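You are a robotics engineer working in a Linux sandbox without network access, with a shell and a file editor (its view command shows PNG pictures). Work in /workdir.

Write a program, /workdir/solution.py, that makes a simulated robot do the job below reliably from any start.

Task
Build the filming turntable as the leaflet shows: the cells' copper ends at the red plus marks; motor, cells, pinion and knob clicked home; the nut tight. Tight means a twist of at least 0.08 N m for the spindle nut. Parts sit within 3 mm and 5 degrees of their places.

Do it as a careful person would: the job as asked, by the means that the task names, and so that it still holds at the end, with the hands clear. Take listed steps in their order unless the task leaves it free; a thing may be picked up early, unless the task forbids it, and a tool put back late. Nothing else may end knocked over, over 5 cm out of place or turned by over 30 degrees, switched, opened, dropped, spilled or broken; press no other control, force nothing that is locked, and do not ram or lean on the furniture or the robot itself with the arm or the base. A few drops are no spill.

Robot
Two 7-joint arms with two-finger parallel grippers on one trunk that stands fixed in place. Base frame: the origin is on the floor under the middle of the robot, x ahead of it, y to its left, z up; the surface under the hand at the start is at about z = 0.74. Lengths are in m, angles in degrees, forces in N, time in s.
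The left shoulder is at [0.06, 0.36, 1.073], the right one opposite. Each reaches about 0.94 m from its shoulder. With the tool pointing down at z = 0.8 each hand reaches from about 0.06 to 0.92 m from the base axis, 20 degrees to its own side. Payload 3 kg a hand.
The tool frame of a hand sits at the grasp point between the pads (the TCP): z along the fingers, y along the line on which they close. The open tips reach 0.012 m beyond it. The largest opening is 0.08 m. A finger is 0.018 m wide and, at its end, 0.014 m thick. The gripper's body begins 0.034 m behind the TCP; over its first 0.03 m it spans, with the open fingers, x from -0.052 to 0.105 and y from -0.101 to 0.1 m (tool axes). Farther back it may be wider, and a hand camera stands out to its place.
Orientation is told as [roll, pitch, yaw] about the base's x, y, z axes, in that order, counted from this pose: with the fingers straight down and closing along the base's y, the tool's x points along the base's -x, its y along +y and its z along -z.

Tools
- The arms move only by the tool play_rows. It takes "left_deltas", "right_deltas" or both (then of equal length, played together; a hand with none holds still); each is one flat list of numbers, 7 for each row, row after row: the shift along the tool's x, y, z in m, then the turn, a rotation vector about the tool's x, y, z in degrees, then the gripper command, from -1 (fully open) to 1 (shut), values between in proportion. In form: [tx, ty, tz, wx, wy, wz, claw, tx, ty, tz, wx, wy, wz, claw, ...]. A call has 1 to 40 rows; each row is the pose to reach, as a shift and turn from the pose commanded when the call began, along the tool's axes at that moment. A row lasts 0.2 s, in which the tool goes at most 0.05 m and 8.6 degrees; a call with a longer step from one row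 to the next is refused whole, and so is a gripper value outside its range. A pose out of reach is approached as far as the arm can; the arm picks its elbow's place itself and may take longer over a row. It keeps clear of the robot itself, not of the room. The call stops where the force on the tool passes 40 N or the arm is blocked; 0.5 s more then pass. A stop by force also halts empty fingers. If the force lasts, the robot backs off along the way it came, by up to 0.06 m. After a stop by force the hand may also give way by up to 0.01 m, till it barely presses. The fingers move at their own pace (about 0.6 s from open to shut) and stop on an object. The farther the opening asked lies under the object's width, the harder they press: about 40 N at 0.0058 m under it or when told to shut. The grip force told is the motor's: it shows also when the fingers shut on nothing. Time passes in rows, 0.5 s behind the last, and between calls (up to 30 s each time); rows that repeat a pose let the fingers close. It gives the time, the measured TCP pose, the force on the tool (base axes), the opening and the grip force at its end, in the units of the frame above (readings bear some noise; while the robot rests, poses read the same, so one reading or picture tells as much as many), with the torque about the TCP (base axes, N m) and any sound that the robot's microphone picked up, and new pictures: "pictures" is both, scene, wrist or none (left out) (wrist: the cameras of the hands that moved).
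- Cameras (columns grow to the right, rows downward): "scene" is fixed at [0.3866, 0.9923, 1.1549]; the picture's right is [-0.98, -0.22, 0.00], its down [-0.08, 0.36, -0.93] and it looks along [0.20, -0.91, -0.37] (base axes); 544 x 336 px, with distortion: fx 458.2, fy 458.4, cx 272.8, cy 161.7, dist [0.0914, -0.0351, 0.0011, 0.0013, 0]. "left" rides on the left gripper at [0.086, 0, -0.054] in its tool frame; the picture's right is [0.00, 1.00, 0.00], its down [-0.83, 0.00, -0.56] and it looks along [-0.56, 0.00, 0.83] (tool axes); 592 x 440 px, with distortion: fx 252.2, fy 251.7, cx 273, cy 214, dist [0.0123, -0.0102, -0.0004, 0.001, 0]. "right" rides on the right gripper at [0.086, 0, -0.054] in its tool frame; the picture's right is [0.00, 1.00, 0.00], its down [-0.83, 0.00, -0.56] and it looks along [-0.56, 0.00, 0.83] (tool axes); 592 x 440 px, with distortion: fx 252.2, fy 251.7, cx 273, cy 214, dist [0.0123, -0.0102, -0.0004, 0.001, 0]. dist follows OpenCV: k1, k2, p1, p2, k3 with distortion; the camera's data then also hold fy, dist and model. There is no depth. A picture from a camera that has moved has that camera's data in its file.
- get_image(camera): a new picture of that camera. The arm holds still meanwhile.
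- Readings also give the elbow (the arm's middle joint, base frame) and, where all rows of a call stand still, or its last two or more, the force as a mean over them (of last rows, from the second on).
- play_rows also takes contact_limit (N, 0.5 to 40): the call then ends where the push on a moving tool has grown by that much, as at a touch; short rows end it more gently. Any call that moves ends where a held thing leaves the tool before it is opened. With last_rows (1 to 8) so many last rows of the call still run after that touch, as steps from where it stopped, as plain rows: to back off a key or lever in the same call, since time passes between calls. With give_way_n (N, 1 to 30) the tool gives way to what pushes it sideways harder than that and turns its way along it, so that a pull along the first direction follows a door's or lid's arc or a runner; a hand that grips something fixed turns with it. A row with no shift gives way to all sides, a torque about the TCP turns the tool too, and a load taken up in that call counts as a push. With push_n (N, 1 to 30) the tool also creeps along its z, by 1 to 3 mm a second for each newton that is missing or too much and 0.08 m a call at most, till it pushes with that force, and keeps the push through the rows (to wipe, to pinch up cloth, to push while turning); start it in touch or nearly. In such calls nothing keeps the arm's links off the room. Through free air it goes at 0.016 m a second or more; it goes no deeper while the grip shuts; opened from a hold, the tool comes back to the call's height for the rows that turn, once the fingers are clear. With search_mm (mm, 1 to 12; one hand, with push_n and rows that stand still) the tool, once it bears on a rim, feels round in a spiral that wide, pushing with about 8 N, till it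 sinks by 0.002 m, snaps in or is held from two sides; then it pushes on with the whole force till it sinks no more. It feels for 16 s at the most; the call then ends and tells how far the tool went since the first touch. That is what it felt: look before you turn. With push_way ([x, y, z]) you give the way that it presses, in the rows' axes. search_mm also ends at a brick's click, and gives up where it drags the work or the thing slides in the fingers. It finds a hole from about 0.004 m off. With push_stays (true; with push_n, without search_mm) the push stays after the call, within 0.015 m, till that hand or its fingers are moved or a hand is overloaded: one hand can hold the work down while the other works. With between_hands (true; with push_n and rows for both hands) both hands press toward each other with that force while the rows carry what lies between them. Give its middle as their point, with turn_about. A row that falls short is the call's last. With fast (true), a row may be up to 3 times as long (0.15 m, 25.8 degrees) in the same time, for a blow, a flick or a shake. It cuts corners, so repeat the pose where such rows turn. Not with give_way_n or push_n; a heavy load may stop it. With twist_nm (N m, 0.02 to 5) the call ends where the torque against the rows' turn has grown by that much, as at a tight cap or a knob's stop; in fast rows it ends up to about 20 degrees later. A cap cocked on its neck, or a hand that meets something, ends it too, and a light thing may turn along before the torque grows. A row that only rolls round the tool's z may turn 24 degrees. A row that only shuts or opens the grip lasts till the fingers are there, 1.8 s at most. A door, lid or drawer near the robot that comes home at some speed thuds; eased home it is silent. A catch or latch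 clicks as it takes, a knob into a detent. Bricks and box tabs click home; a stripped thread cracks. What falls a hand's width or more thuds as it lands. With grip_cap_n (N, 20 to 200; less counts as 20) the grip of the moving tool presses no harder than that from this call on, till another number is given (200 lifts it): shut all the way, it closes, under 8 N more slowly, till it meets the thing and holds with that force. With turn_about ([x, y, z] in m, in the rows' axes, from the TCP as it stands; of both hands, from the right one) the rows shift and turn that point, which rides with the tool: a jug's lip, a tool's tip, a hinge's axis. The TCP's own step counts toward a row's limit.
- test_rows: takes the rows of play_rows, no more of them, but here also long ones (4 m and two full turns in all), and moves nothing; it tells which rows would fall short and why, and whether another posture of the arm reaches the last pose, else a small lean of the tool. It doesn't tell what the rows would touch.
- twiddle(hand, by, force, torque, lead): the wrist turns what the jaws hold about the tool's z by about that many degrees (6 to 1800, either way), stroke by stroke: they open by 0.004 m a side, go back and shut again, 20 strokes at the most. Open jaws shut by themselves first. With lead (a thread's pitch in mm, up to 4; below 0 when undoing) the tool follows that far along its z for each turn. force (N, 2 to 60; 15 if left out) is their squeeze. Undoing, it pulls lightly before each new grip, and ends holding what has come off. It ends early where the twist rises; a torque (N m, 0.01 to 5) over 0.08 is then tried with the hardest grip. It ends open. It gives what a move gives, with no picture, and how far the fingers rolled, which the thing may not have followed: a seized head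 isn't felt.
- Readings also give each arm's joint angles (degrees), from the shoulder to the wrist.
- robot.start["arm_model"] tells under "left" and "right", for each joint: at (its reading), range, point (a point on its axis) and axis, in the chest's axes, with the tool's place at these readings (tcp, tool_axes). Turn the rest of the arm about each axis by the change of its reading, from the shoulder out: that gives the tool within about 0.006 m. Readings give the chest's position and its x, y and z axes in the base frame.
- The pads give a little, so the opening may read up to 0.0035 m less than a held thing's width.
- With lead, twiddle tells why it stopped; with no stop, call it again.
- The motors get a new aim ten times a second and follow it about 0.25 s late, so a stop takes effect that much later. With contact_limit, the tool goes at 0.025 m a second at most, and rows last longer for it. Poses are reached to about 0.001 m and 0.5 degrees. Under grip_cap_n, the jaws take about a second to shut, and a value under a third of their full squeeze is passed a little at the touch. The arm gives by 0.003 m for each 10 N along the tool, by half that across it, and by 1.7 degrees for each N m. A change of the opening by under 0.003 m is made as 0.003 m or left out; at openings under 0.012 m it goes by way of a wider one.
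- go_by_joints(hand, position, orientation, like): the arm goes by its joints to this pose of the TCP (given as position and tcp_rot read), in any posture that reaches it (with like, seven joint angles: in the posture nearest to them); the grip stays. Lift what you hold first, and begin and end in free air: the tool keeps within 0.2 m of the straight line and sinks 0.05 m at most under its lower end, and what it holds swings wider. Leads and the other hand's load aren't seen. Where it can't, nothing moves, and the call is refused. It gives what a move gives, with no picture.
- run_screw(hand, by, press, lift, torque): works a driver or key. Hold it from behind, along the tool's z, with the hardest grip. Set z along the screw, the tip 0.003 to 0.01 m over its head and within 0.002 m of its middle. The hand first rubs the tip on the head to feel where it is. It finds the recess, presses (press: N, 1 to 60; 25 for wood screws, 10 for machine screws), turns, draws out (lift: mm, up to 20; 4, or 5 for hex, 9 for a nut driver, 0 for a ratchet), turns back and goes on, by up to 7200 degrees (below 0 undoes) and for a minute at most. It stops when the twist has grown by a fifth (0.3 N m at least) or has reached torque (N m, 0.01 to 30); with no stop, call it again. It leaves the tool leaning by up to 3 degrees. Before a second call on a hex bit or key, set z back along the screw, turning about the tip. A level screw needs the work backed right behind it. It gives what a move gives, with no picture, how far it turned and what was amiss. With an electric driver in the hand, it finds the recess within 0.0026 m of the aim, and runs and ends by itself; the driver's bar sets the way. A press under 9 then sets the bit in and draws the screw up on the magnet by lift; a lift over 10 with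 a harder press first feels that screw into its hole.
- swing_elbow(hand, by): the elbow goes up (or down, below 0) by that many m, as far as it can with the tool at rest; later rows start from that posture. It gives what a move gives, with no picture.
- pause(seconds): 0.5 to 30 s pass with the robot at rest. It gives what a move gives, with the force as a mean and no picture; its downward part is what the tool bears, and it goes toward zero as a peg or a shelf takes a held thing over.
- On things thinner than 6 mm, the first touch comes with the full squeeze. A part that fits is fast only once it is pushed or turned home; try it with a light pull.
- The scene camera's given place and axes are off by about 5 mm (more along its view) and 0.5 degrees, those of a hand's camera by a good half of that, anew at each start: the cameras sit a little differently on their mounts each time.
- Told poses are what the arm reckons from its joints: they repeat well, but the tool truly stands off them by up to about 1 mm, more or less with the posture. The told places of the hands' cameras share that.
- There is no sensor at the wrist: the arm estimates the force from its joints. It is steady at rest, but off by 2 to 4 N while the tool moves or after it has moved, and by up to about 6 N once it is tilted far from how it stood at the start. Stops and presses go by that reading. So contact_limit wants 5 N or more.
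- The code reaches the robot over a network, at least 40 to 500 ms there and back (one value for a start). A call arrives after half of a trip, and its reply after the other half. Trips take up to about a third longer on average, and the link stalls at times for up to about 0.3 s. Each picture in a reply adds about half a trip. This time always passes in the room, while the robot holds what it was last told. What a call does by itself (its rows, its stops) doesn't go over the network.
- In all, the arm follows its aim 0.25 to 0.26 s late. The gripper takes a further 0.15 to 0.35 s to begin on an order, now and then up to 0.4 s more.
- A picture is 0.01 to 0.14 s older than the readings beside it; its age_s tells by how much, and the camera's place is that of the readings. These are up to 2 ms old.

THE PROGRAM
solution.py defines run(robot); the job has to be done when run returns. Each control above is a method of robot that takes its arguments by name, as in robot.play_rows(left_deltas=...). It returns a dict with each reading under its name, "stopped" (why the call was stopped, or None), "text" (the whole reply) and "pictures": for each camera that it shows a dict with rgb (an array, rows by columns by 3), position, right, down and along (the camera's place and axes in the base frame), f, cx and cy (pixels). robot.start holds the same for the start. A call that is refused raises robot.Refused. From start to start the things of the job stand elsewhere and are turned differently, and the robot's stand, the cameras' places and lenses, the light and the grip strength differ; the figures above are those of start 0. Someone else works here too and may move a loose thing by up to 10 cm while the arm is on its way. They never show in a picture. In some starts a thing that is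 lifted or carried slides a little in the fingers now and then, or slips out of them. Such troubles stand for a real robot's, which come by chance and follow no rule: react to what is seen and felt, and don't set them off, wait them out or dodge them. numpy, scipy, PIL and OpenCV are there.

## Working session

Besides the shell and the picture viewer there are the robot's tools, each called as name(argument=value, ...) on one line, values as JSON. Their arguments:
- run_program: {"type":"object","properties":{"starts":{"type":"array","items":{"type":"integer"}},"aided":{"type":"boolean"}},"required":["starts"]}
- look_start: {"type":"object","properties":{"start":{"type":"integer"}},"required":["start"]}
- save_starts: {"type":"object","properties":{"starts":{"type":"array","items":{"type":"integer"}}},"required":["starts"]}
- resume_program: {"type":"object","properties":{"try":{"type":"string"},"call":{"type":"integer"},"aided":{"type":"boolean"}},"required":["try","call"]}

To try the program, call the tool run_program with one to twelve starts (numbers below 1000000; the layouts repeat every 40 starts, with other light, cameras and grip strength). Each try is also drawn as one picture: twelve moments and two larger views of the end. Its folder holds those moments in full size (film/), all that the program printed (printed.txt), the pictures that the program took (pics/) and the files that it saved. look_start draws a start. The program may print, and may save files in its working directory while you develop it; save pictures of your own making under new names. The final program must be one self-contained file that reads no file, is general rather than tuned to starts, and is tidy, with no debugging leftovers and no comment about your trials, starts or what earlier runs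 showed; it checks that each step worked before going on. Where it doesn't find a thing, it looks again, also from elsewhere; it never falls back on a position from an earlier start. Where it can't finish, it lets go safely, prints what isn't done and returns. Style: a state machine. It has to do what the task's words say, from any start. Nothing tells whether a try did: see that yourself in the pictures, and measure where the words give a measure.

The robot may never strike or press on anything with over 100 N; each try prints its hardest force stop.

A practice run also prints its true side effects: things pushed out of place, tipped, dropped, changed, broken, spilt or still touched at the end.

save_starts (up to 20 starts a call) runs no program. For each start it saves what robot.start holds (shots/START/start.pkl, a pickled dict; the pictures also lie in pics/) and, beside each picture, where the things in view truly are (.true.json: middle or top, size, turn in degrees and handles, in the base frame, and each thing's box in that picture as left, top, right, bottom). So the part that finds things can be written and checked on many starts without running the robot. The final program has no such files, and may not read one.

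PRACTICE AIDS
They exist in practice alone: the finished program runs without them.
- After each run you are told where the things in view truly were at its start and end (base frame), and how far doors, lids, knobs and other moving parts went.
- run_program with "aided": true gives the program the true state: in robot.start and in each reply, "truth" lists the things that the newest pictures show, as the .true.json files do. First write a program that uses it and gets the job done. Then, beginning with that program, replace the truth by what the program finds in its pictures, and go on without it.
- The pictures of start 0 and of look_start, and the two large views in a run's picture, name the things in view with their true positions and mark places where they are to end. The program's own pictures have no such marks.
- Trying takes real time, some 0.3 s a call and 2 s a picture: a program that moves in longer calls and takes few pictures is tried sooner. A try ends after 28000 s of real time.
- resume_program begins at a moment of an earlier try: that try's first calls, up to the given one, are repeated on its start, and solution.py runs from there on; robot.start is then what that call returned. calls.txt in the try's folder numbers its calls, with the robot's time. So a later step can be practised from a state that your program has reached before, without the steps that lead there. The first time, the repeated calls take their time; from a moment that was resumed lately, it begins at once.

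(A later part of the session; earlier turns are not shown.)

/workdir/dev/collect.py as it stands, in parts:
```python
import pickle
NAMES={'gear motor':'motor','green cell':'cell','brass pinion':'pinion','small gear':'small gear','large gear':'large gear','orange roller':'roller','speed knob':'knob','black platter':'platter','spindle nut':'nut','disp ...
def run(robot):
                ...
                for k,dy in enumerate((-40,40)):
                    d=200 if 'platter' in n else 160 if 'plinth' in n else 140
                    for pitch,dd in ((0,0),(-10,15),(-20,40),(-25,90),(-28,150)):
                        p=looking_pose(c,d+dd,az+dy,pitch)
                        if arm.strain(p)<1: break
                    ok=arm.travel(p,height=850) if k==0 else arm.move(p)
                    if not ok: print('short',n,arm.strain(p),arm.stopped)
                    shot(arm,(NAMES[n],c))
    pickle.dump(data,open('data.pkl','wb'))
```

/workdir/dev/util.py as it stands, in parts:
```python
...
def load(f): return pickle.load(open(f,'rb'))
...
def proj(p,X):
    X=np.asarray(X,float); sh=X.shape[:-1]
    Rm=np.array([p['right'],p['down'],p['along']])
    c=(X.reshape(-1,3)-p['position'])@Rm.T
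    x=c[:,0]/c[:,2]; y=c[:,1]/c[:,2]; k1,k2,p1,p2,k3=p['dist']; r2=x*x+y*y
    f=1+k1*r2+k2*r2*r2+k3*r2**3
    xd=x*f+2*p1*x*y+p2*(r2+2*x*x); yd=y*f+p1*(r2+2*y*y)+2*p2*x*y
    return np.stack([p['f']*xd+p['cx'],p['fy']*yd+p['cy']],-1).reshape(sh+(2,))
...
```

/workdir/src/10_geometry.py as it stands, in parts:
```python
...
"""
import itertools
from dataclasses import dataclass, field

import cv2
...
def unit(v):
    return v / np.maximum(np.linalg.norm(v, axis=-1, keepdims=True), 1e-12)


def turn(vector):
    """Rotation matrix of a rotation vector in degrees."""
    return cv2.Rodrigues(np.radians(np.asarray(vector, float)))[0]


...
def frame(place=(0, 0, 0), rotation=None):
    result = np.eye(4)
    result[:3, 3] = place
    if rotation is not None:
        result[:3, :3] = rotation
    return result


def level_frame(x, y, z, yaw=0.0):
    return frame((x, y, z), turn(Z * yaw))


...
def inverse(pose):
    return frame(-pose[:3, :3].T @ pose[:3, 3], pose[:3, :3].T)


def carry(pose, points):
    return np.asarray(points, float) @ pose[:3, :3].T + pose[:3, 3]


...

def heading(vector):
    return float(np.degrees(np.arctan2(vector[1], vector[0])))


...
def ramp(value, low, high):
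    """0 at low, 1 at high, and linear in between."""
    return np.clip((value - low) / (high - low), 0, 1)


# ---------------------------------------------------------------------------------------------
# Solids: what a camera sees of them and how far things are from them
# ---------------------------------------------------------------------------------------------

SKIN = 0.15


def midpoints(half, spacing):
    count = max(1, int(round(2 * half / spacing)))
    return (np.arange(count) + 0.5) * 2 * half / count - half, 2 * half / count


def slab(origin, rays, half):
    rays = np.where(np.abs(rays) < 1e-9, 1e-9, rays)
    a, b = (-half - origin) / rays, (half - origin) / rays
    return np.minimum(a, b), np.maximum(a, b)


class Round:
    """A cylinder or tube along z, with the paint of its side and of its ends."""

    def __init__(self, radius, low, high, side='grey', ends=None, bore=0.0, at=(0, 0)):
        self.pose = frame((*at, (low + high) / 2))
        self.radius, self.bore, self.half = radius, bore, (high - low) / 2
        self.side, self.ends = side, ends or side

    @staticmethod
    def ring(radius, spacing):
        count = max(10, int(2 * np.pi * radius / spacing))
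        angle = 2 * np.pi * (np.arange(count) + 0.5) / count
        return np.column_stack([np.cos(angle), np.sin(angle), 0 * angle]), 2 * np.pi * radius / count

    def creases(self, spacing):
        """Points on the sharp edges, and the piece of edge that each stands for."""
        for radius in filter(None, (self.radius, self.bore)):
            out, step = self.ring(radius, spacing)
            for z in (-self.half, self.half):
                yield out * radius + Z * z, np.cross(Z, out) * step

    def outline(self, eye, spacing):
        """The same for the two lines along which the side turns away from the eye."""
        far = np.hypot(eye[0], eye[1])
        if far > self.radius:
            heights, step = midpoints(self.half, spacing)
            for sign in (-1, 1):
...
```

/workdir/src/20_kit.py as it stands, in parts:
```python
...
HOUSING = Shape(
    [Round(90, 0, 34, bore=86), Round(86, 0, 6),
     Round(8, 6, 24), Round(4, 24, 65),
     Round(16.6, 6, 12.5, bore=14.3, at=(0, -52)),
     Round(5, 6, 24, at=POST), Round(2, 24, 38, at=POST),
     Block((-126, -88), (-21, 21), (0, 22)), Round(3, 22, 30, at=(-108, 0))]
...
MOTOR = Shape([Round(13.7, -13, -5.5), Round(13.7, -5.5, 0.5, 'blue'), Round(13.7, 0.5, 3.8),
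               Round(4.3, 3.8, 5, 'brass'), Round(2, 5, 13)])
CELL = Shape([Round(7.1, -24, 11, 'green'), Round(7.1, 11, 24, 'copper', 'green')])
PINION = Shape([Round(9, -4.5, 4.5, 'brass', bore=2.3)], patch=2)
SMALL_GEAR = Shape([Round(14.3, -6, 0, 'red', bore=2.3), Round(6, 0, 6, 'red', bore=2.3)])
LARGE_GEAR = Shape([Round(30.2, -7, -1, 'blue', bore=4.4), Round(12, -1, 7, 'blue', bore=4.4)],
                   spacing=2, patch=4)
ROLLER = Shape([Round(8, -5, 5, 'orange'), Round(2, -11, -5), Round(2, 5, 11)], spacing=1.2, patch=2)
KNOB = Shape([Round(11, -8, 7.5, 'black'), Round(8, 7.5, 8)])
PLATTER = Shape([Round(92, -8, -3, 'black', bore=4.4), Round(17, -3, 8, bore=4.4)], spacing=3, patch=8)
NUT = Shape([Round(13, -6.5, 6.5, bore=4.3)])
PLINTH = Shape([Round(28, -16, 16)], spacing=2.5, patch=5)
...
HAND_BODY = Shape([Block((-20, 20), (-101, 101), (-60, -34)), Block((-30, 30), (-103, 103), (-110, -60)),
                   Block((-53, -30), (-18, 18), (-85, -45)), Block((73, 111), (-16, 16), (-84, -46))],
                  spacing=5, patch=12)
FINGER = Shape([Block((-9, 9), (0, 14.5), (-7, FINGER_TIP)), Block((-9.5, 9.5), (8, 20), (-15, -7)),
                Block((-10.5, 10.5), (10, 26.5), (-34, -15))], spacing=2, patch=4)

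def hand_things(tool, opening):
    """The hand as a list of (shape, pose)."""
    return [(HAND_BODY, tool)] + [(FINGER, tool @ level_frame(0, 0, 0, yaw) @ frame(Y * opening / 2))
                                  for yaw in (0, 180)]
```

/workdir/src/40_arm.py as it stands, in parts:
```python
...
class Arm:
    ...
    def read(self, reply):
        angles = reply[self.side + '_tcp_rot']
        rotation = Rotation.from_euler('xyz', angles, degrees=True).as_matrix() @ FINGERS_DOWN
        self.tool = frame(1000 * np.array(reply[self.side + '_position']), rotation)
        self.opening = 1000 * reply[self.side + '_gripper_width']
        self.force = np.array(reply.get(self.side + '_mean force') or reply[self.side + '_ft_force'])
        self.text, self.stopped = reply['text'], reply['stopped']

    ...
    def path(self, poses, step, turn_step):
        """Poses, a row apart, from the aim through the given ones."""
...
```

View /workdir/tmp/a.png

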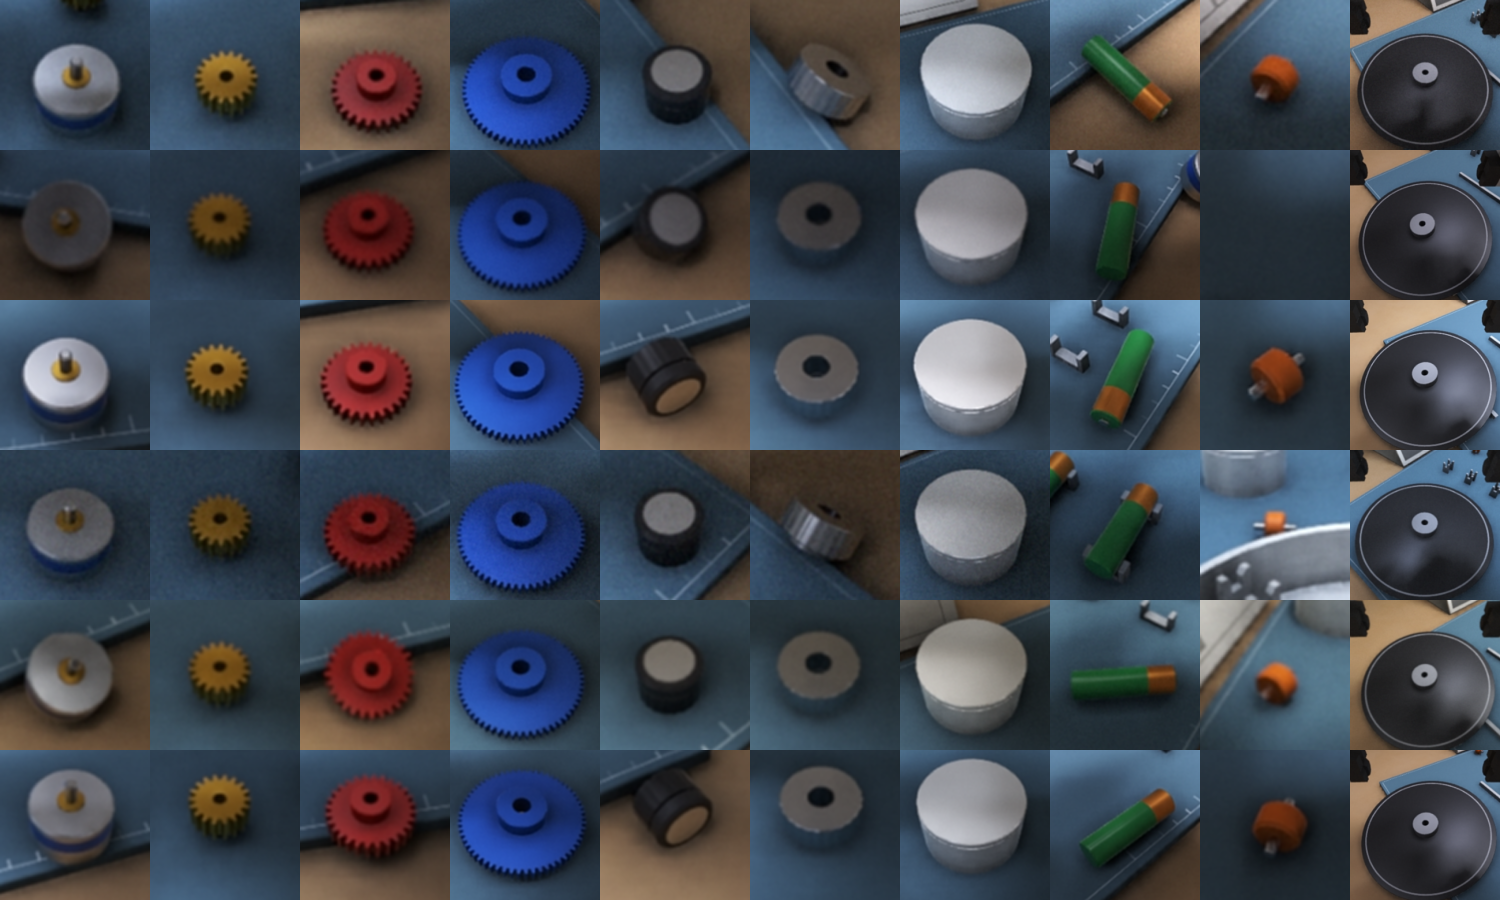

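View /workdir/tmp/b.png

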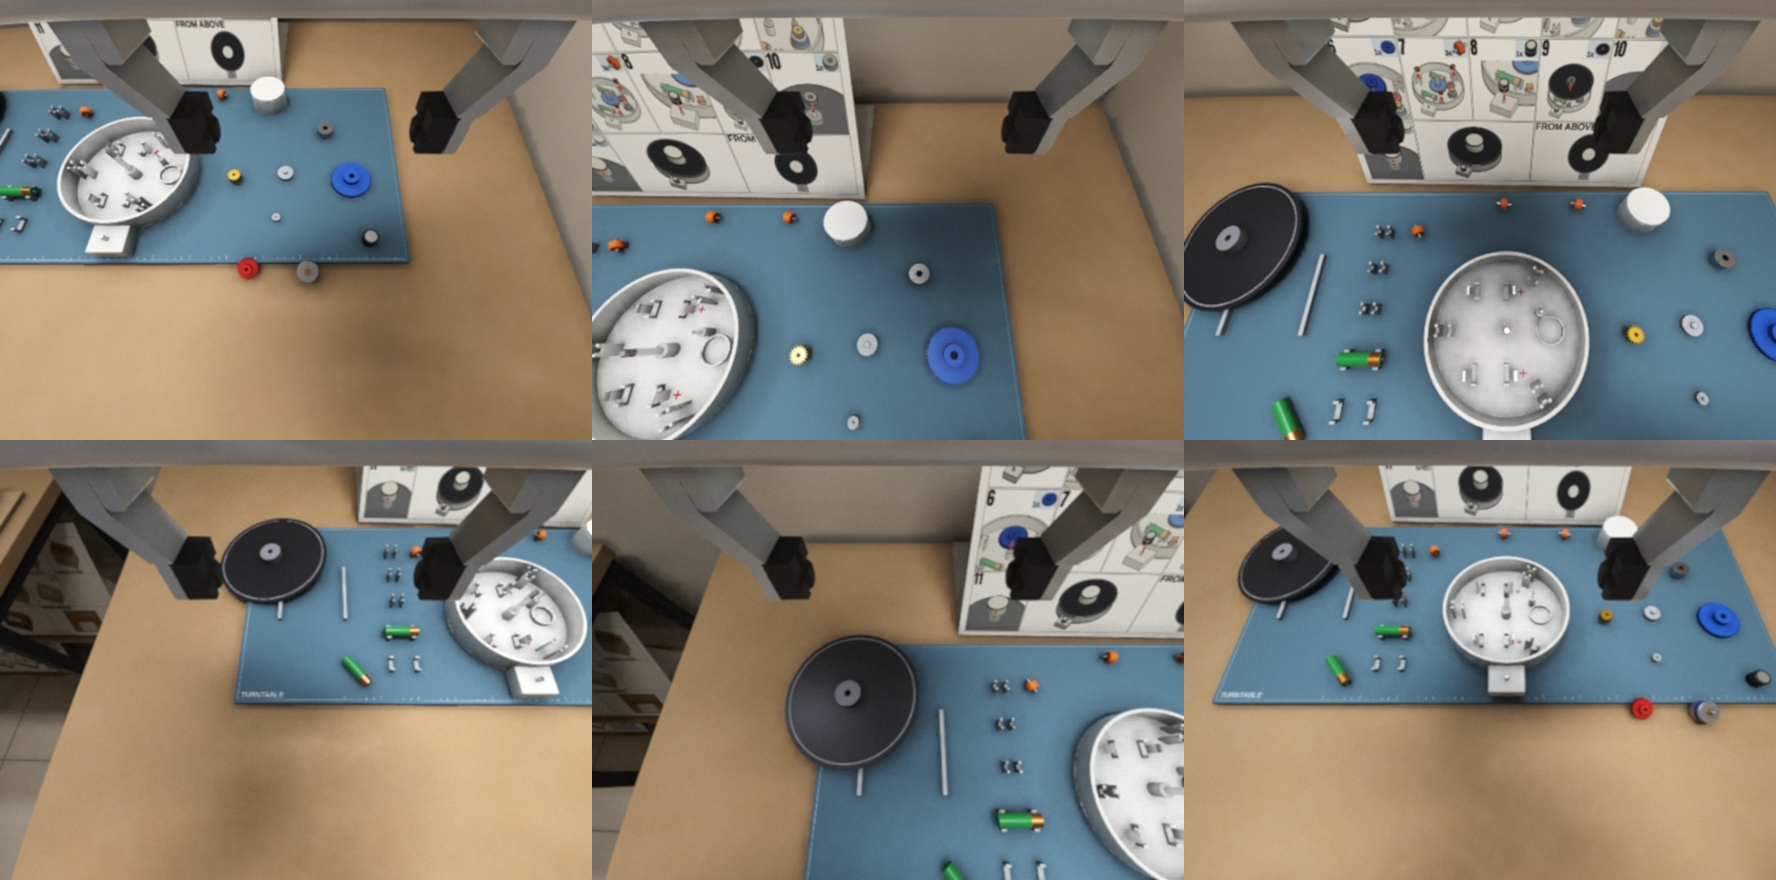

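```bash
cd /workdir; python3 - <<'E'
s=open('src/10_geometry.py').read()
head=s[:s.index('SKIN = 0.15')]
head=head.replace("import itertools\nfrom dataclasses import dataclass, field\n","import copy\nimport itertools\nfrom dataclasses import dataclass, field\nfrom functools import cached_property\n")
head=head.replace("# Solids: what a camera sees of them and how far things are from them","# Solids, and what a camera sees of them")
head=head.replace('''def heading(vector):''','''def nudged(pose, change):
    """The pose shifted along its own axes by change[:3] and turned about them by change[3:]."""
    return pose @ frame(change[:3], turn(change[3:6]))


def lattice(step, *halves):
    """Points a step apart that fill a box of these half widths."""
    lines = [step * np.arange(-round(half / step), round(half / step) + 1) for half in halves]
    return np.array(list(itertools.product(*lines)), float)


def heading(vector):''')
body='''SKIN = 0.15


def midpoints(half, spacing):
    count = max(1, int(round(2 * half / spacing)))
    return (np.arange(count) + 0.5) * 2 * half / count - half, 2 * half / count


def slab(origin, rays, half):
    rays = np.where(np.abs(rays) < 1e-9, 1e-9, rays)
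    a, b = (-half - origin) / rays, (half - origin) / rays
    return np.minimum(a, b), np.maximum(a, b)


class Round:
    """A cylinder or tube along z, with the paint of its side and of its ends."""

    def __init__(self, radius, low, high, side='grey', ends=None, bore=0.0, at=(0, 0)):
        self.pose = frame((*at, (low + high) / 2))
        self.radius, self.bore = radius, bore
        self.half = np.array([radius, radius, (high - low) / 2])
        self.side, self.ends = side, ends or side

    @staticmethod
    def ring(radius, spacing):
        count = max(10, int(2 * np.pi * radius / spacing))
        angle = 2 * np.pi * (np.arange(count) + 0.5) / count
        return np.column_stack([np.cos(angle), np.sin(angle), 0 * angle]), 2 * np.pi * radius / count

    def creases(self, spacing):
        """Points on the sharp edges, and the piece of edge that each stands for."""
        for radius in filter(None, (self.radius, self.bore)):
            out, step = self.ring(radius, spacing)
            for sign in (-1, 1):
                yield out * radius + Z * sign * self.half, np.cross(Z, out) * step

    def outline(self, eye, spacing):
        """The same for the two lines along which the side turns away from the eye."""
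        far = np.hypot(eye[0], eye[1])
        if far > self.radius and self.half[2] > 0.5:
            heights, step = midpoints(self.half[2], spacing)
            for sign in (-1, 1):
                angle = np.arctan2(eye[1], eye[0]) + sign * np.arccos(self.radius / far)
                foot = self.radius * np.array([np.cos(angle), np.sin(angle), 0])
                yield foot + heights[:, None] * Z, np.tile(Z * step, (len(heights), 1))

    def faces(self, spacing):
        """Points on the surface, the area vector of each, and their paint."""
        heights, rise = midpoints(self.half[2], spacing)
        for radius, sign, paint in ((self.radius, 1, self.side), (self.bore, -1, 'black')):
            out, step = self.ring(radius, spacing)
            for z in heights if radius else ():
                yield out * radius + Z * z, sign * out * step * rise, paint
        radii, width = midpoints((self.radius - self.bore) / 2, spacing)
        for radius in radii + (self.radius + self.bore) / 2:
            out, step = self.ring(radius, spacing)
            for sign in (-1, 1):
                yield out * radius + Z * sign * self.half, 0 * out + Z * sign * step * width, self.ends

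    def hit(self, origin, rays):
        """How far each ray goes till it meets the solid."""
        a = np.maximum(rays[:, 0] ** 2 + rays[:, 1] ** 2, 1e-12)
        b = np.sum(rays[:, :2] * origin[..., :2], axis=-1)
        c = np.sum(origin[..., :2] ** 2, axis=-1)

        def crossing(radius):
            root = b * b - a * (c - radius * radius)
            width = np.sqrt(np.maximum(root, 0))
            return np.where(root > 0, (-b - width) / a, np.inf), (-b + width) / a

        near, far = slab(origin[..., 2], rays[:, 2], max(self.half[2] - SKIN, 0.01))
        enter, leave = crossing(self.radius - SKIN)
        near, far = np.maximum(near, enter), np.minimum(far, leave)
        if self.bore:
            enter, leave = crossing(self.bore + SKIN)
            near = np.where((near > enter) & (near < leave), leave, near)
        return np.where((near < far) & (near > 0), near, np.inf)


class Block:
    """A box, given by its extent along x, y and z in a frame."""

    def __init__(self, xs, ys, zs, paint='grey', within=None):
        extent = np.array([xs, ys, zs], float)
        self.pose = (np.eye(4) if within is None else within) @ frame(extent.mean(axis=1))
        self.half, self.paint = np.abs(extent[:, 1] - extent[:, 0]) / 2, paint

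    def creases(self, spacing):
        for k, axis in enumerate((X, Y, Z)):
            places, step = midpoints(self.half[k], spacing)
            for corner in CORNERS[CORNERS[:, k] > 0] * self.half * (1 - axis):
                yield corner + places[:, None] * axis, np.tile(axis * step, (len(places), 1))

    def outline(self, eye, spacing):
        return ()

    def faces(self, spacing):
        for k, axis in enumerate((X, Y, Z)):
            us, du = midpoints(self.half[k - 1], spacing)
            vs, dv = midpoints(self.half[k - 2], spacing)
            grid = np.zeros((len(us) * len(vs), 3))
            grid[:, k - 1], grid[:, k - 2] = np.repeat(us, len(vs)), np.tile(vs, len(us))
            for sign in (-1, 1):
                yield grid + sign * self.half * axis, 0 * grid + sign * axis * du * dv, self.paint

    def hit(self, origin, rays):
        near, far = slab(origin, rays, np.maximum(self.half - SKIN, 0.01))
        near, far = near.max(axis=1), far.min(axis=1)
        return np.where((near < far) & (near > 0), near, np.inf)


class Shape:
    """A rigid thing made of cylinders and boxes; spacing and patch set how finely it is sampled."""

    def __init__(self, solids, spacing=1.5, patch=2.5):
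        self.solids, self.spacing, self.patch = solids, spacing, patch
        self.inward = [inverse(solid.pose) for solid in solids]

    def at(self, pose):
        """Its solids, moved to a pose."""
        solids = [copy.copy(solid) for solid in self.solids]
        for solid in solids:
            solid.pose = pose @ solid.pose
        return solids

    @staticmethod
    def gather(items):
        moved = [(carry(s.pose, p), v @ s.pose[:3, :3].T) for s, (p, v) in items]
        return tuple(np.concatenate([m[k] for m in moved] + [np.empty((0, 3))]) for k in (0, 1))

    @cached_property
    def creases(self):
        return self.gather((s, c) for s in self.solids for c in s.creases(self.spacing))

    @cached_property
    def faces(self):
        faces = [(s, f) for s in self.solids for f in s.faces(self.patch)]
        paints = np.concatenate([[list(PAINTS).index(f[2])] * len(f[0]) for _, f in faces])
        return *self.gather((s, f[:2]) for s, f in faces), paints

    @cached_property
    def cloud(self):
        return np.vstack([self.creases[0], self.faces[0]])

    def depth(self, eye, rays):
        first = np.full(len(rays), np.inf)
        for solid, inward in zip(self.solids, self.inward):
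            first = np.minimum(first, solid.hit(carry(inward, eye), rays @ inward[:3, :3].T))
        return first

    def hides(self, eye, points):
        """Which of the points the shape covers, as seen from the eye."""
        reach = np.linalg.norm(points - eye, axis=1)
        return self.depth(eye, (points - eye) / reach[:, None]) < reach - 0.1

    def edges(self, eye):
        """The edges that the eye sees: points, and the piece of edge at each."""
        outline = self.gather((solid, line) for solid, inward in zip(self.solids, self.inward)
                              for line in solid.outline(carry(inward, eye), self.spacing))
        points, pieces = (np.vstack(pair) for pair in zip(self.creases, outline))
        seen = ~self.hides(eye, points)
        return points[seen], pieces[seen]

    def surface(self, eye):
        """The surface that the eye sees: points, the area that each shows, and their paint."""
        spots, areas, paints = self.faces
        shown = np.sum(areas * unit(eye - spots), axis=1)
        seen = np.flatnonzero(shown > 0)
        seen = seen[~self.hides(eye, spots[seen])]
        return spots[seen], shown[seen], paints[seen]


'''
body=body.replace("SKIN = 0.15\n","SKIN = 0.15\nCORNERS = np.array(list(itertools.product((-1, 1), repeat=3)))\n")
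open('src/10_geometry.py','w').write(head+body)
k=open('src/20_kit.py').read()
k=k[:k.index('def hand_things')]+'''def hand_solids(opening):
    """The hand in the tool's frame."""
    return HAND_BODY.solids + [solid for yaw in (0, 180) for solid in
                               FINGER.at(level_frame(0, 0, 0, yaw) @ frame(Y * opening / 2))]


'''
open('src/20_kit.py','w').write(k)
E
cat > src/30_vision.py <<'E'
# ---------------------------------------------------------------------------------------------
# Pictures
# ---------------------------------------------------------------------------------------------

# Middle and spread of each paint in (log red/green, log blue/green, log brightness).
PAINTS = {
    'board': ((-0.30, 0.22, -0.7), (0.10, 0.08, 0.6)),
    'table': ((0.22, -0.28, -0.4), (0.08, 0.10, 0.6)),
    'grey': ((0.0, 0.0, -0.4), (0.08, 0.08, 0.6)),
    'black': ((0.0, 0.03, -1.6), (0.12, 0.12, 0.4)),
    'red': ((1.1, 0.0, -0.9), (0.3, 0.15, 0.6)),
    'blue': ((-0.6, 0.75, -0.7), (0.25, 0.2, 0.6)),
    'green': ((-0.7, -0.5, -1.0), (0.25, 0.2, 0.6)),
    'brass': ((0.25, -1.0, -0.9), (0.15, 0.35, 0.6)),
    'copper': ((0.55, -0.7, -0.8), (0.15, 0.25, 0.6)),
    'orange': ((0.75, -0.75, -0.8), (0.2, 0.25, 0.6)),
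}
EDGE_WAYS = 8


def sample(image, pixels):
    pixels = pixels.astype(np.float32)
    return cv2.remap(image, pixels[..., 0], pixels[..., 1], cv2.INTER_LINEAR)


class Lens:
    """What is learnt about a hand camera: how it sits off its told place, and its white."""

    def __init__(self):
        self.error = np.zeros(6)
        self.white = np.full(3, 200.0)


class View:
    """A picture from a hand camera, freed of distortion."""

    def __init__(self, picture, lens, tool, opening):
        self.lens, self.tool, self.opening = lens, tool, opening
        axes = np.column_stack([picture[name] for name in ('right', 'down', 'along')])
        self.told = frame(1000 * np.array(picture['position']), Rotation.from_matrix(axes).as_matrix())
        self.focal = np.array([picture['f'], picture.get('fy', picture['f'])])
        self.centre = np.array([picture['cx'], picture['cy']], float)
        self.height, self.width = picture['rgb'].shape[:2]
        matrix = np.diag([*self.focal, 1])
        matrix[:2, 2] = self.centre
        maps = cv2.initUndistortRectifyMap(matrix, np.array(picture.get('dist', [0.0] * 5), float),
                                           None, matrix, (self.width, self.height), cv2.CV_32FC1)
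        self.image = cv2.remap(picture['rgb'].astype(np.float32), *maps, cv2.INTER_CUBIC,
                               borderMode=cv2.BORDER_REPLICATE).clip(0, 255)
        self.renew()

    def renew(self):
        """Takes over what is now known about the lens."""
        self.pose = nudged(self.told, self.lens.error)
        self.eye = self.pose[:3, 3]
        for name in ('clear', 'likeness', 'layers'):
            self.__dict__.pop(name, None)

    def flatten(self, points):
        """Pixels of points that are given in the camera's frame."""
        return points[..., :2] / np.maximum(points[..., 2:], 1) * self.focal + self.centre

    def pixels(self, points):
        return self.flatten(carry(inverse(self.pose), points))

    def index(self, pixels):
        return (np.clip(pixels[..., 1] + 0.5, 0, self.height - 1).astype(int),
                np.clip(pixels[..., 0] + 0.5, 0, self.width - 1).astype(int))

    @cached_property
    def clear(self):
        """1 at the pixels that the hand leaves free."""
        rows, columns = np.mgrid[1:self.height:3, 1:self.width:3]
        flat = (np.column_stack([columns.ravel(), rows.ravel()]) - self.centre) / self.focal
        camera = inverse(self.tool) @ self.pose
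        rays = np.column_stack([flat, np.ones(len(flat))]) @ camera[:3, :3].T
        free = np.isinf(Shape(hand_solids(self.opening)).depth(camera[:3, 3], rays))
        free = cv2.resize(free.reshape(rows.shape).astype(np.uint8), (self.width, self.height))
        return cv2.erode(free, np.ones((5, 5)), borderValue=0).astype(np.float32)

    @cached_property
    def likeness(self):
        """For each paint and pixel: from -1 where it is surely something else to 1 where it is that."""
        logs = np.log(cv2.GaussianBlur(self.image, (0, 0), 0.7) / self.lens.white + 0.05)
        colour = np.dstack([logs[..., 0] - logs[..., 1], logs[..., 2] - logs[..., 1], logs.mean(axis=2)])
        chance = np.array([(1 + (((colour - middle) / spread) ** 2).sum(axis=2) / 4) ** -3
                           for middle, spread in PAINTS.values()], np.float32)
        ground = chance[0] + chance[1]
        rival = np.array([chance[1], chance[0]] + [ground] * (len(chance) - 2)) + 0.02
        return (chance - rival) / (chance + rival)

    @cached_property
    def layers(self):
        """How well each pixel suits an edge of each direction, and each paint; 0 where unseen."""
        logs = np.log(cv2.GaussianBlur(self.image, (0, 0), 0.8) + 25)
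        dx, dy = (cv2.Sobel(logs, cv2.CV_32F, k, 1 - k, scale=1 / 8) for k in (1, 0))
        xx, xy, yy = ((a * b).mean(axis=2) for a, b in ((dx, dx), (dx, dy), (dy, dy)))
        strongest = cv2.dilate(xx + yy, np.ones((5, 5))) + 0.02 ** 2
        edges = [cv2.GaussianBlur(((yy - xx) * np.cos(a) - 2 * xy * np.sin(a)) / strongest, (0, 0), 0.7)
                 for a in np.arange(EDGE_WAYS, dtype=np.float32) * 2 * np.pi / EDGE_WAYS]
        edges = np.maximum(edges, 0) * 1.6 - 0.3
        return (np.concatenate([edges, self.likeness]) * self.clear).astype(np.float16)

    def agreement(self, shape, pose, shifts, cover=None):
        """The evidence for the shape at the pose moved by each shift, and the most it could be."""
        eye = carry(inverse(pose), self.eye)
        local = inverse(self.pose) @ pose
        points, pieces = shape.edges(eye)
        spots, areas, paints = shape.surface(eye)
        along = self.flatten(carry(local, points + pieces)) - self.flatten(carry(local, points))
        way = np.rint(np.arctan2(along[:, 1], along[:, 0]) / np.pi * EDGE_WAYS).astype(int) % EDGE_WAYS
        lengths = np.linalg.norm(np.cross(pieces, unit(points - eye)), axis=1)
        points = np.vstack([points, spots])
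        weights = np.r_[lengths, PAINT_WEIGHT * areas]
        if cover is not None:
            weights *= ~cover.hides(self.eye, carry(pose, points))
        moved = (carry(local, points) + (shifts @ self.pose[:3, :3])[:, None]).astype(np.float32)
        rows, columns = self.index(self.flatten(moved))
        most = weights @ self.clear[self.index(self.flatten(carry(local, points)))]
        return self.layers[np.r_[way, EDGE_WAYS + paints], rows, columns] @ weights, most

    def find_edges(self, shape, pose, reach, cover=None):
        """Where the picture has the shape's edges: model points, pixels, normals and weights."""
        points, pieces = shape.edges(carry(inverse(pose), self.eye))
        pixels = self.pixels(carry(pose, points))
        along = self.pixels(carry(pose, points + 0.1 * pieces)) - pixels
        weights = np.minimum(10 * np.linalg.norm(along, axis=1), 4) * self.clear[self.index(pixels)]
        if cover is not None:
            weights *= ~cover.hides(self.eye, carry(pose, points))
        along = unit(along)
        normals = along[:, ::-1] * (-1, 1)
        steps = np.arange(-2 * np.ceil(reach) - 3, 2 * np.ceil(reach) + 4) / 2
        line = pixels[:, None] + steps[:, None] * normals[:, None]
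        profile = sum(sample(self.image, line + k * along[:, None]) for k in (-1.2, 0, 1.2)) / 3
        slope = np.linalg.norm(profile[:, 4:] + profile[:, 3:-1] - profile[:, 1:-3] - profile[:, :-4], axis=2)
        before, here, after, steps = slope[:, :-2], slope[:, 1:-1], slope[:, 2:], steps[3:-3]
        merit = (here > before) * (here >= after) * np.sqrt(here) * np.exp(-(steps / reach) ** 2)
        best = np.arange(len(points)), merit.argmax(axis=1)
        bend = np.maximum(2 * here[best] - before[best] - after[best], 1e-6)
        offsets = steps[best[1]] + np.clip((after[best] - before[best]) / bend / 4, -0.25, 0.25)
        weights *= (merit[best] > 0) * ramp(here[best], 10, 50)
        return points, pixels + offsets[:, None] * normals, normals, weights


PAINT_WEIGHT = 0.2


def fit(shape, views, place, doubt, reaches=(3, 2, 1.5, 1.5), cover=None, start=None):
    """The parameters for which the shape's edges lie best on those of the pictures.

    place(parameters, view) is the shape's pose, and doubt tells how far from 0 each may well be.
    """
    doubt = np.array(doubt, float)
    parameters = np.zeros(len(doubt)) if start is None else np.array(start, float)
    for reach in reaches:
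        found = [view.find_edges(shape, place(parameters, view), reach, cover) for view in views]
        weights = np.concatenate([edge[3] for edge in found])

        def misses(trial):
            return np.concatenate([
                np.sum((view.pixels(carry(place(trial, view), points)) - pixels) * normals, axis=1)
                for view, (points, pixels, normals, _) in zip(views, found)])

        miss = misses(parameters)
        slopes = np.column_stack([(misses(parameters + 0.01 * way) - miss) / 0.01
                                  for way in np.eye(len(doubt))])
        step = np.zeros(len(doubt))
        for _ in range(5):
            trust = weights / (1 + ((miss + slopes @ step) / (0.35 * reach)) ** 2) ** 2 / EDGE_VARIANCE
            step = -np.linalg.solve(slopes.T @ (trust[:, None] * slopes) + np.diag(doubt ** -2),
                                    slopes.T @ (trust * miss) + parameters / doubt ** 2)
        parameters = parameters + step
    return parameters


EDGE_VARIANCE = 3.0


E
cat > dev/vis.py <<'E'
import sys,glob,pickle,time; sys.path.insert(0,'/workdir/dev')
exec(''.join(open(f).read() for f in sorted(glob.glob('/workdir/src/*.py'))))
from util import grid
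np.set_printoptions(precision=2,suppress=True,linewidth=200)
RUNS=sorted(glob.glob('/workdir/runs/*/data.pkl'))
SH={'motor':MOTOR,'cell':CELL,'pinion':PINION,'small gear':SMALL_GEAR,'large gear':LARGE_GEAR,'roller':ROLLER,'knob':KNOB,'platter':PLATTER,'nut':NUT,'plinth':PLINTH}
def loadrun(f,cal=False):
    d=pickle.load(open(f,'rb')); L={'left':Lens(),'right':Lens()}
    if cal:
        for s,(e,w) in pickle.load(open(f.replace('data.pkl','cal.pkl'),'rb'))['lens'].items(): L[s].error,L[s].white=e,w
    for x in d: x['view']=View(x['picture'],L[x['side']],x['tool'],x['opening']); del x['picture']
    return d,L
def truth(d,name):
    for x in d:
        for t in x['truth']:
            if name in t['name']: return np.array(t['centre'])*1000,t
def overlay(view,things,centre=None,half=None,size=300,mask=False):
    if centre is None: c=np.array([view.width/2,view.height/2]); half=view.width/2
    else: c=view.pixels(np.array(centre)); half=half*view.focal[0]/carry(inverse(view.pose),centre)[2]
    k=size/(2*half); h=size if centre is not None else int(size*view.height/view.width)
    M=np.array([[-k,0,size/2+k*c[0]],[0,-k,h/2+k*c[1]]])
    img=view.image*(0.6+0.4*view.clear[...,None]) if mask else view.image
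    im=cv2.warpAffine(img,M,(size,h),flags=cv2.INTER_CUBIC)
    im=(im*min(2.0,235/max(np.percentile(im,99),1))).clip(0,255).astype(np.uint8)
    for shape,pose in things:
        p,_=shape.edges(carry(inverse(pose),view.eye))
        for q in view.pixels(carry(pose,p))@M[:,:2].T+M[:,2]:
            if abs(q).max()<5000: cv2.circle(im,(int(q[0]*16),int(q[1]*16)),10,(255,255,0),-1,cv2.LINE_AA,4)
    return im
E
cat > tmp/a.py <<'E'
exec(open('dev/vis.py').read())
d,L=loadrun(RUNS[3])
H=frame(truth(d,'housing')[0]*[1,1,0]+[18,0,748])
v=[x['view'] for x in d if x['tag']=='housing']
t=time.time(); v[0].layers; print(time.time()-t)
grid([overlay(v[0],[(HOUSING,H)],size=700,mask=True),overlay(v[5],[(HOUSING,H)],size=700,mask=True),
 cv2.cvtColor(((v[0].layers[:8].max(axis=0).astype(np.float32)+.3)*150).clip(0,255).astype(np.uint8)[::-1,::-1],cv2.COLOR_GRAY2RGB),
 ((v[0].likeness[[1,2,0]].transpose(1,2,0)+1)*127).astype(np.uint8)[::-1,::-1]],2,'tmp/a.png')
E
python3 tmp/a.py
```

```text
0.23392844200134277
```

View /workdir/tmp/a.png

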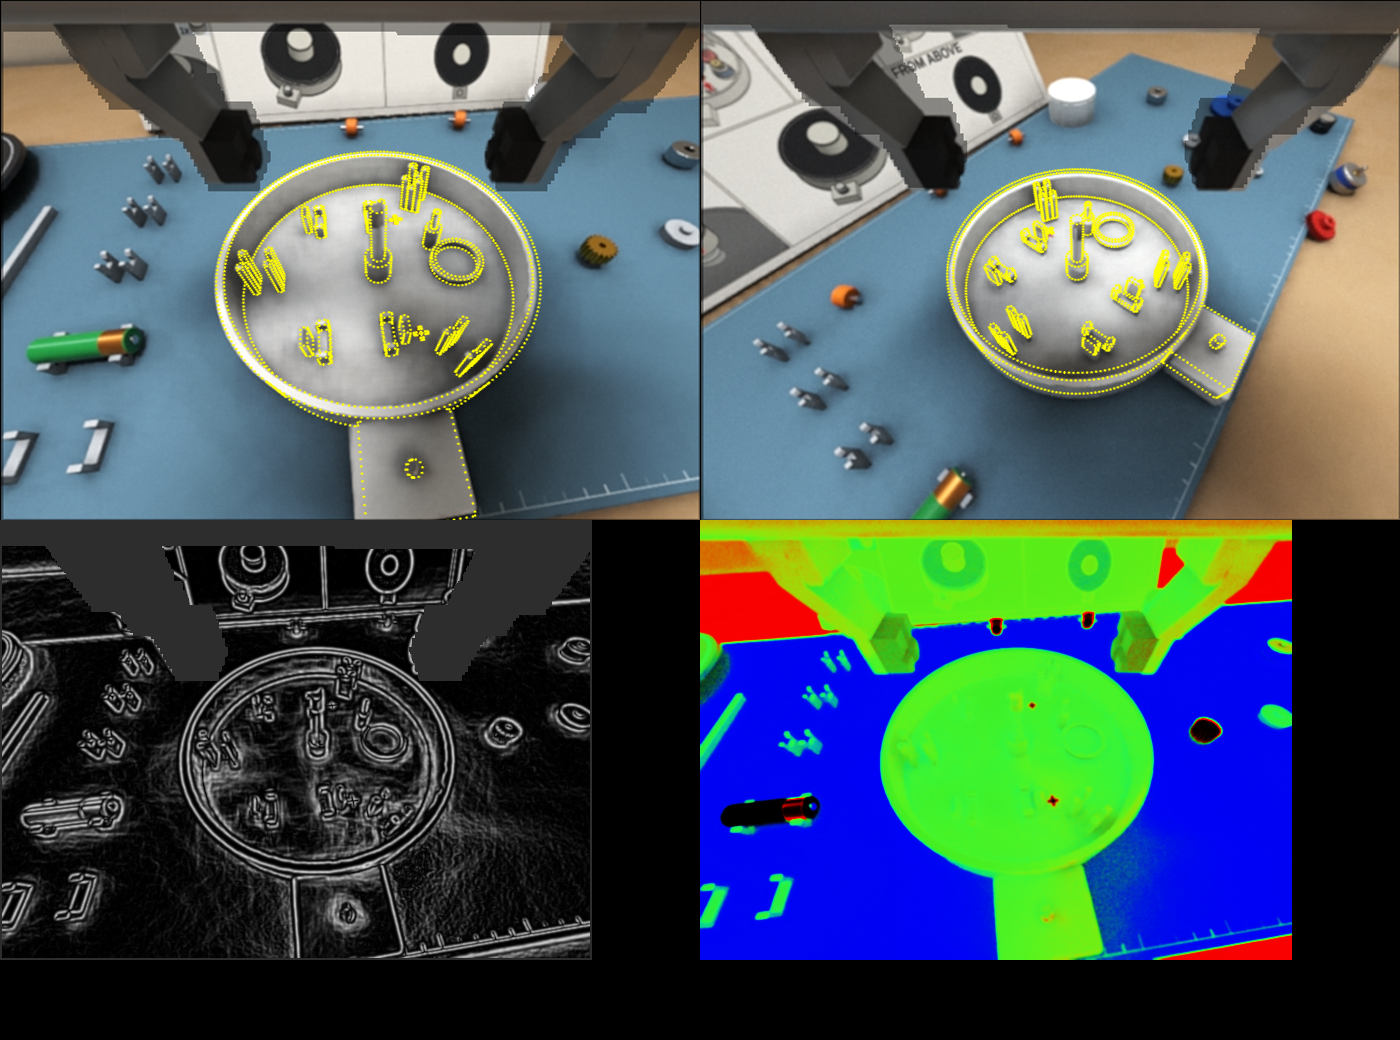

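```bash
cd /workdir; cat > tmp/a.py <<'E'
exec(open('dev/vis.py').read())
for f in RUNS:
    d,L=loadrun(f)
    B=truth(d,'kit board')[0]
    for side in ('right','left'):
        out=[]
        for x in d:
            if x['side']!=side: continue
            v=x['view']; row=[]
            for pts in (lattice(8,150,380,0)+[B[0],B[1],748], np.vstack([lattice(8,50,450,0)+[B[0]-235,B[1],740],lattice(8,150,60,0)+[B[0],B[1]-490,740],lattice(8,150,60,0)+[B[0],B[1]+490,740]])):
                ok=(carry(inverse(v.pose),pts)[:,2]>30); i=v.index(v.pixels(pts)); ok&=v.clear[i]>0
                if ok.sum()<100: row+=[np.nan]*3; continue
                lg=np.log(v.image[i][ok]/200+.05); row+=list(np.median(np.c_[lg[:,0]-lg[:,1],lg[:,2]-lg[:,1],lg.mean(1)],axis=0))
            out.append(row)
        out=np.array(out); print(f[-20:-9],side[0],'survey',np.nanmean(out[:2],0),'all',np.nanmean(out,0),np.nanstd(out,0))
E
python3 tmp/a.py
```

```text
/011_start0 r survey [-0.33  0.22 -0.33  0.15 -0.19 -0.22] all [-0.3   0.21 -0.41  0.15 -0.2  -0.31] [0.05 0.02 0.13 0.02 0.02 0.24]
/011_start0 l survey [-0.27  0.18 -0.37  0.2  -0.23 -0.21] all [-0.24  0.17 -0.51  0.2  -0.23 -0.25] [0.03 0.01 0.17 0.01 0.01 0.07]
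/011_start7 r survey [-0.3   0.22 -0.63  0.19 -0.21 -0.51] all [-0.28  0.21 -0.68  0.2  -0.22 -0.55] [0.02 0.01 0.12 0.02 0.02 0.2 ]
/011_start7 l survey [-0.28  0.2  -0.52  0.21 -0.22 -0.37] all [-0.26  0.19 -0.55  0.21 -0.22 -0.37] [0.02 0.01 0.09 0.01 0.01 0.09]
018_start12 r survey [-0.29  0.19 -0.33  0.18 -0.23 -0.35] all [-0.27  0.19 -0.35  0.17 -0.2  -0.25] [0.05 0.02 0.09 0.03 0.03 0.21]
018_start12 l survey [-0.3   0.2  -0.28  0.15 -0.19 -0.13] all [-0.29  0.19 -0.28  0.15 -0.2  -0.16] [0.01 0.01 0.12 0.02 0.01 0.14]
018_start14 r survey [-0.28  0.14 -0.45  0.21 -0.31 -0.44] all [-0.27  0.13 -0.53  0.19 -0.29 -0.34] [0.02 0.01 0.15 0.02 0.02 0.12]
018_start14 l survey [-0.28  0.14 -0.43  0.19 -0.28 -0.34] all [-0.27  0.13 -0.56  0.18 -0.28 -0.35] [0.02 0.01 0.17 0.02 0.01 0.12]
018_start31 r survey [-0.31  0.21 -0.43  0.19 -0.23 -0.49] all [-0.28  0.2  -0.49  0.17 -0.21 -0.28] [0.05 0.02 0.14 0.02 0.02 0.15]
018_start31 l survey [-0.28  0.2  -0.48  0.19 -0.21 -0.26] all [-0.27  0.19 -0.58  0.2  -0.22 -0.36] [0.02 0.   0.16 0.01 0.01 0.09]
018_start39 r survey [-0.32  0.22 -0.52  0.16 -0.21 -0.34] all [-0.31  0.22 -0.6   0.17 -0.21 -0.44] [0.02 0.01 0.09 0.01 0.02 0.21]
018_start39 l survey [-0.3   0.22 -0.46  0.14 -0.19 -0.21] all [-0.28  0.2  -0.51  0.14 -0.19 -0.26] [0.07 0.03 0.12 0.01 0.01 0.07]
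```

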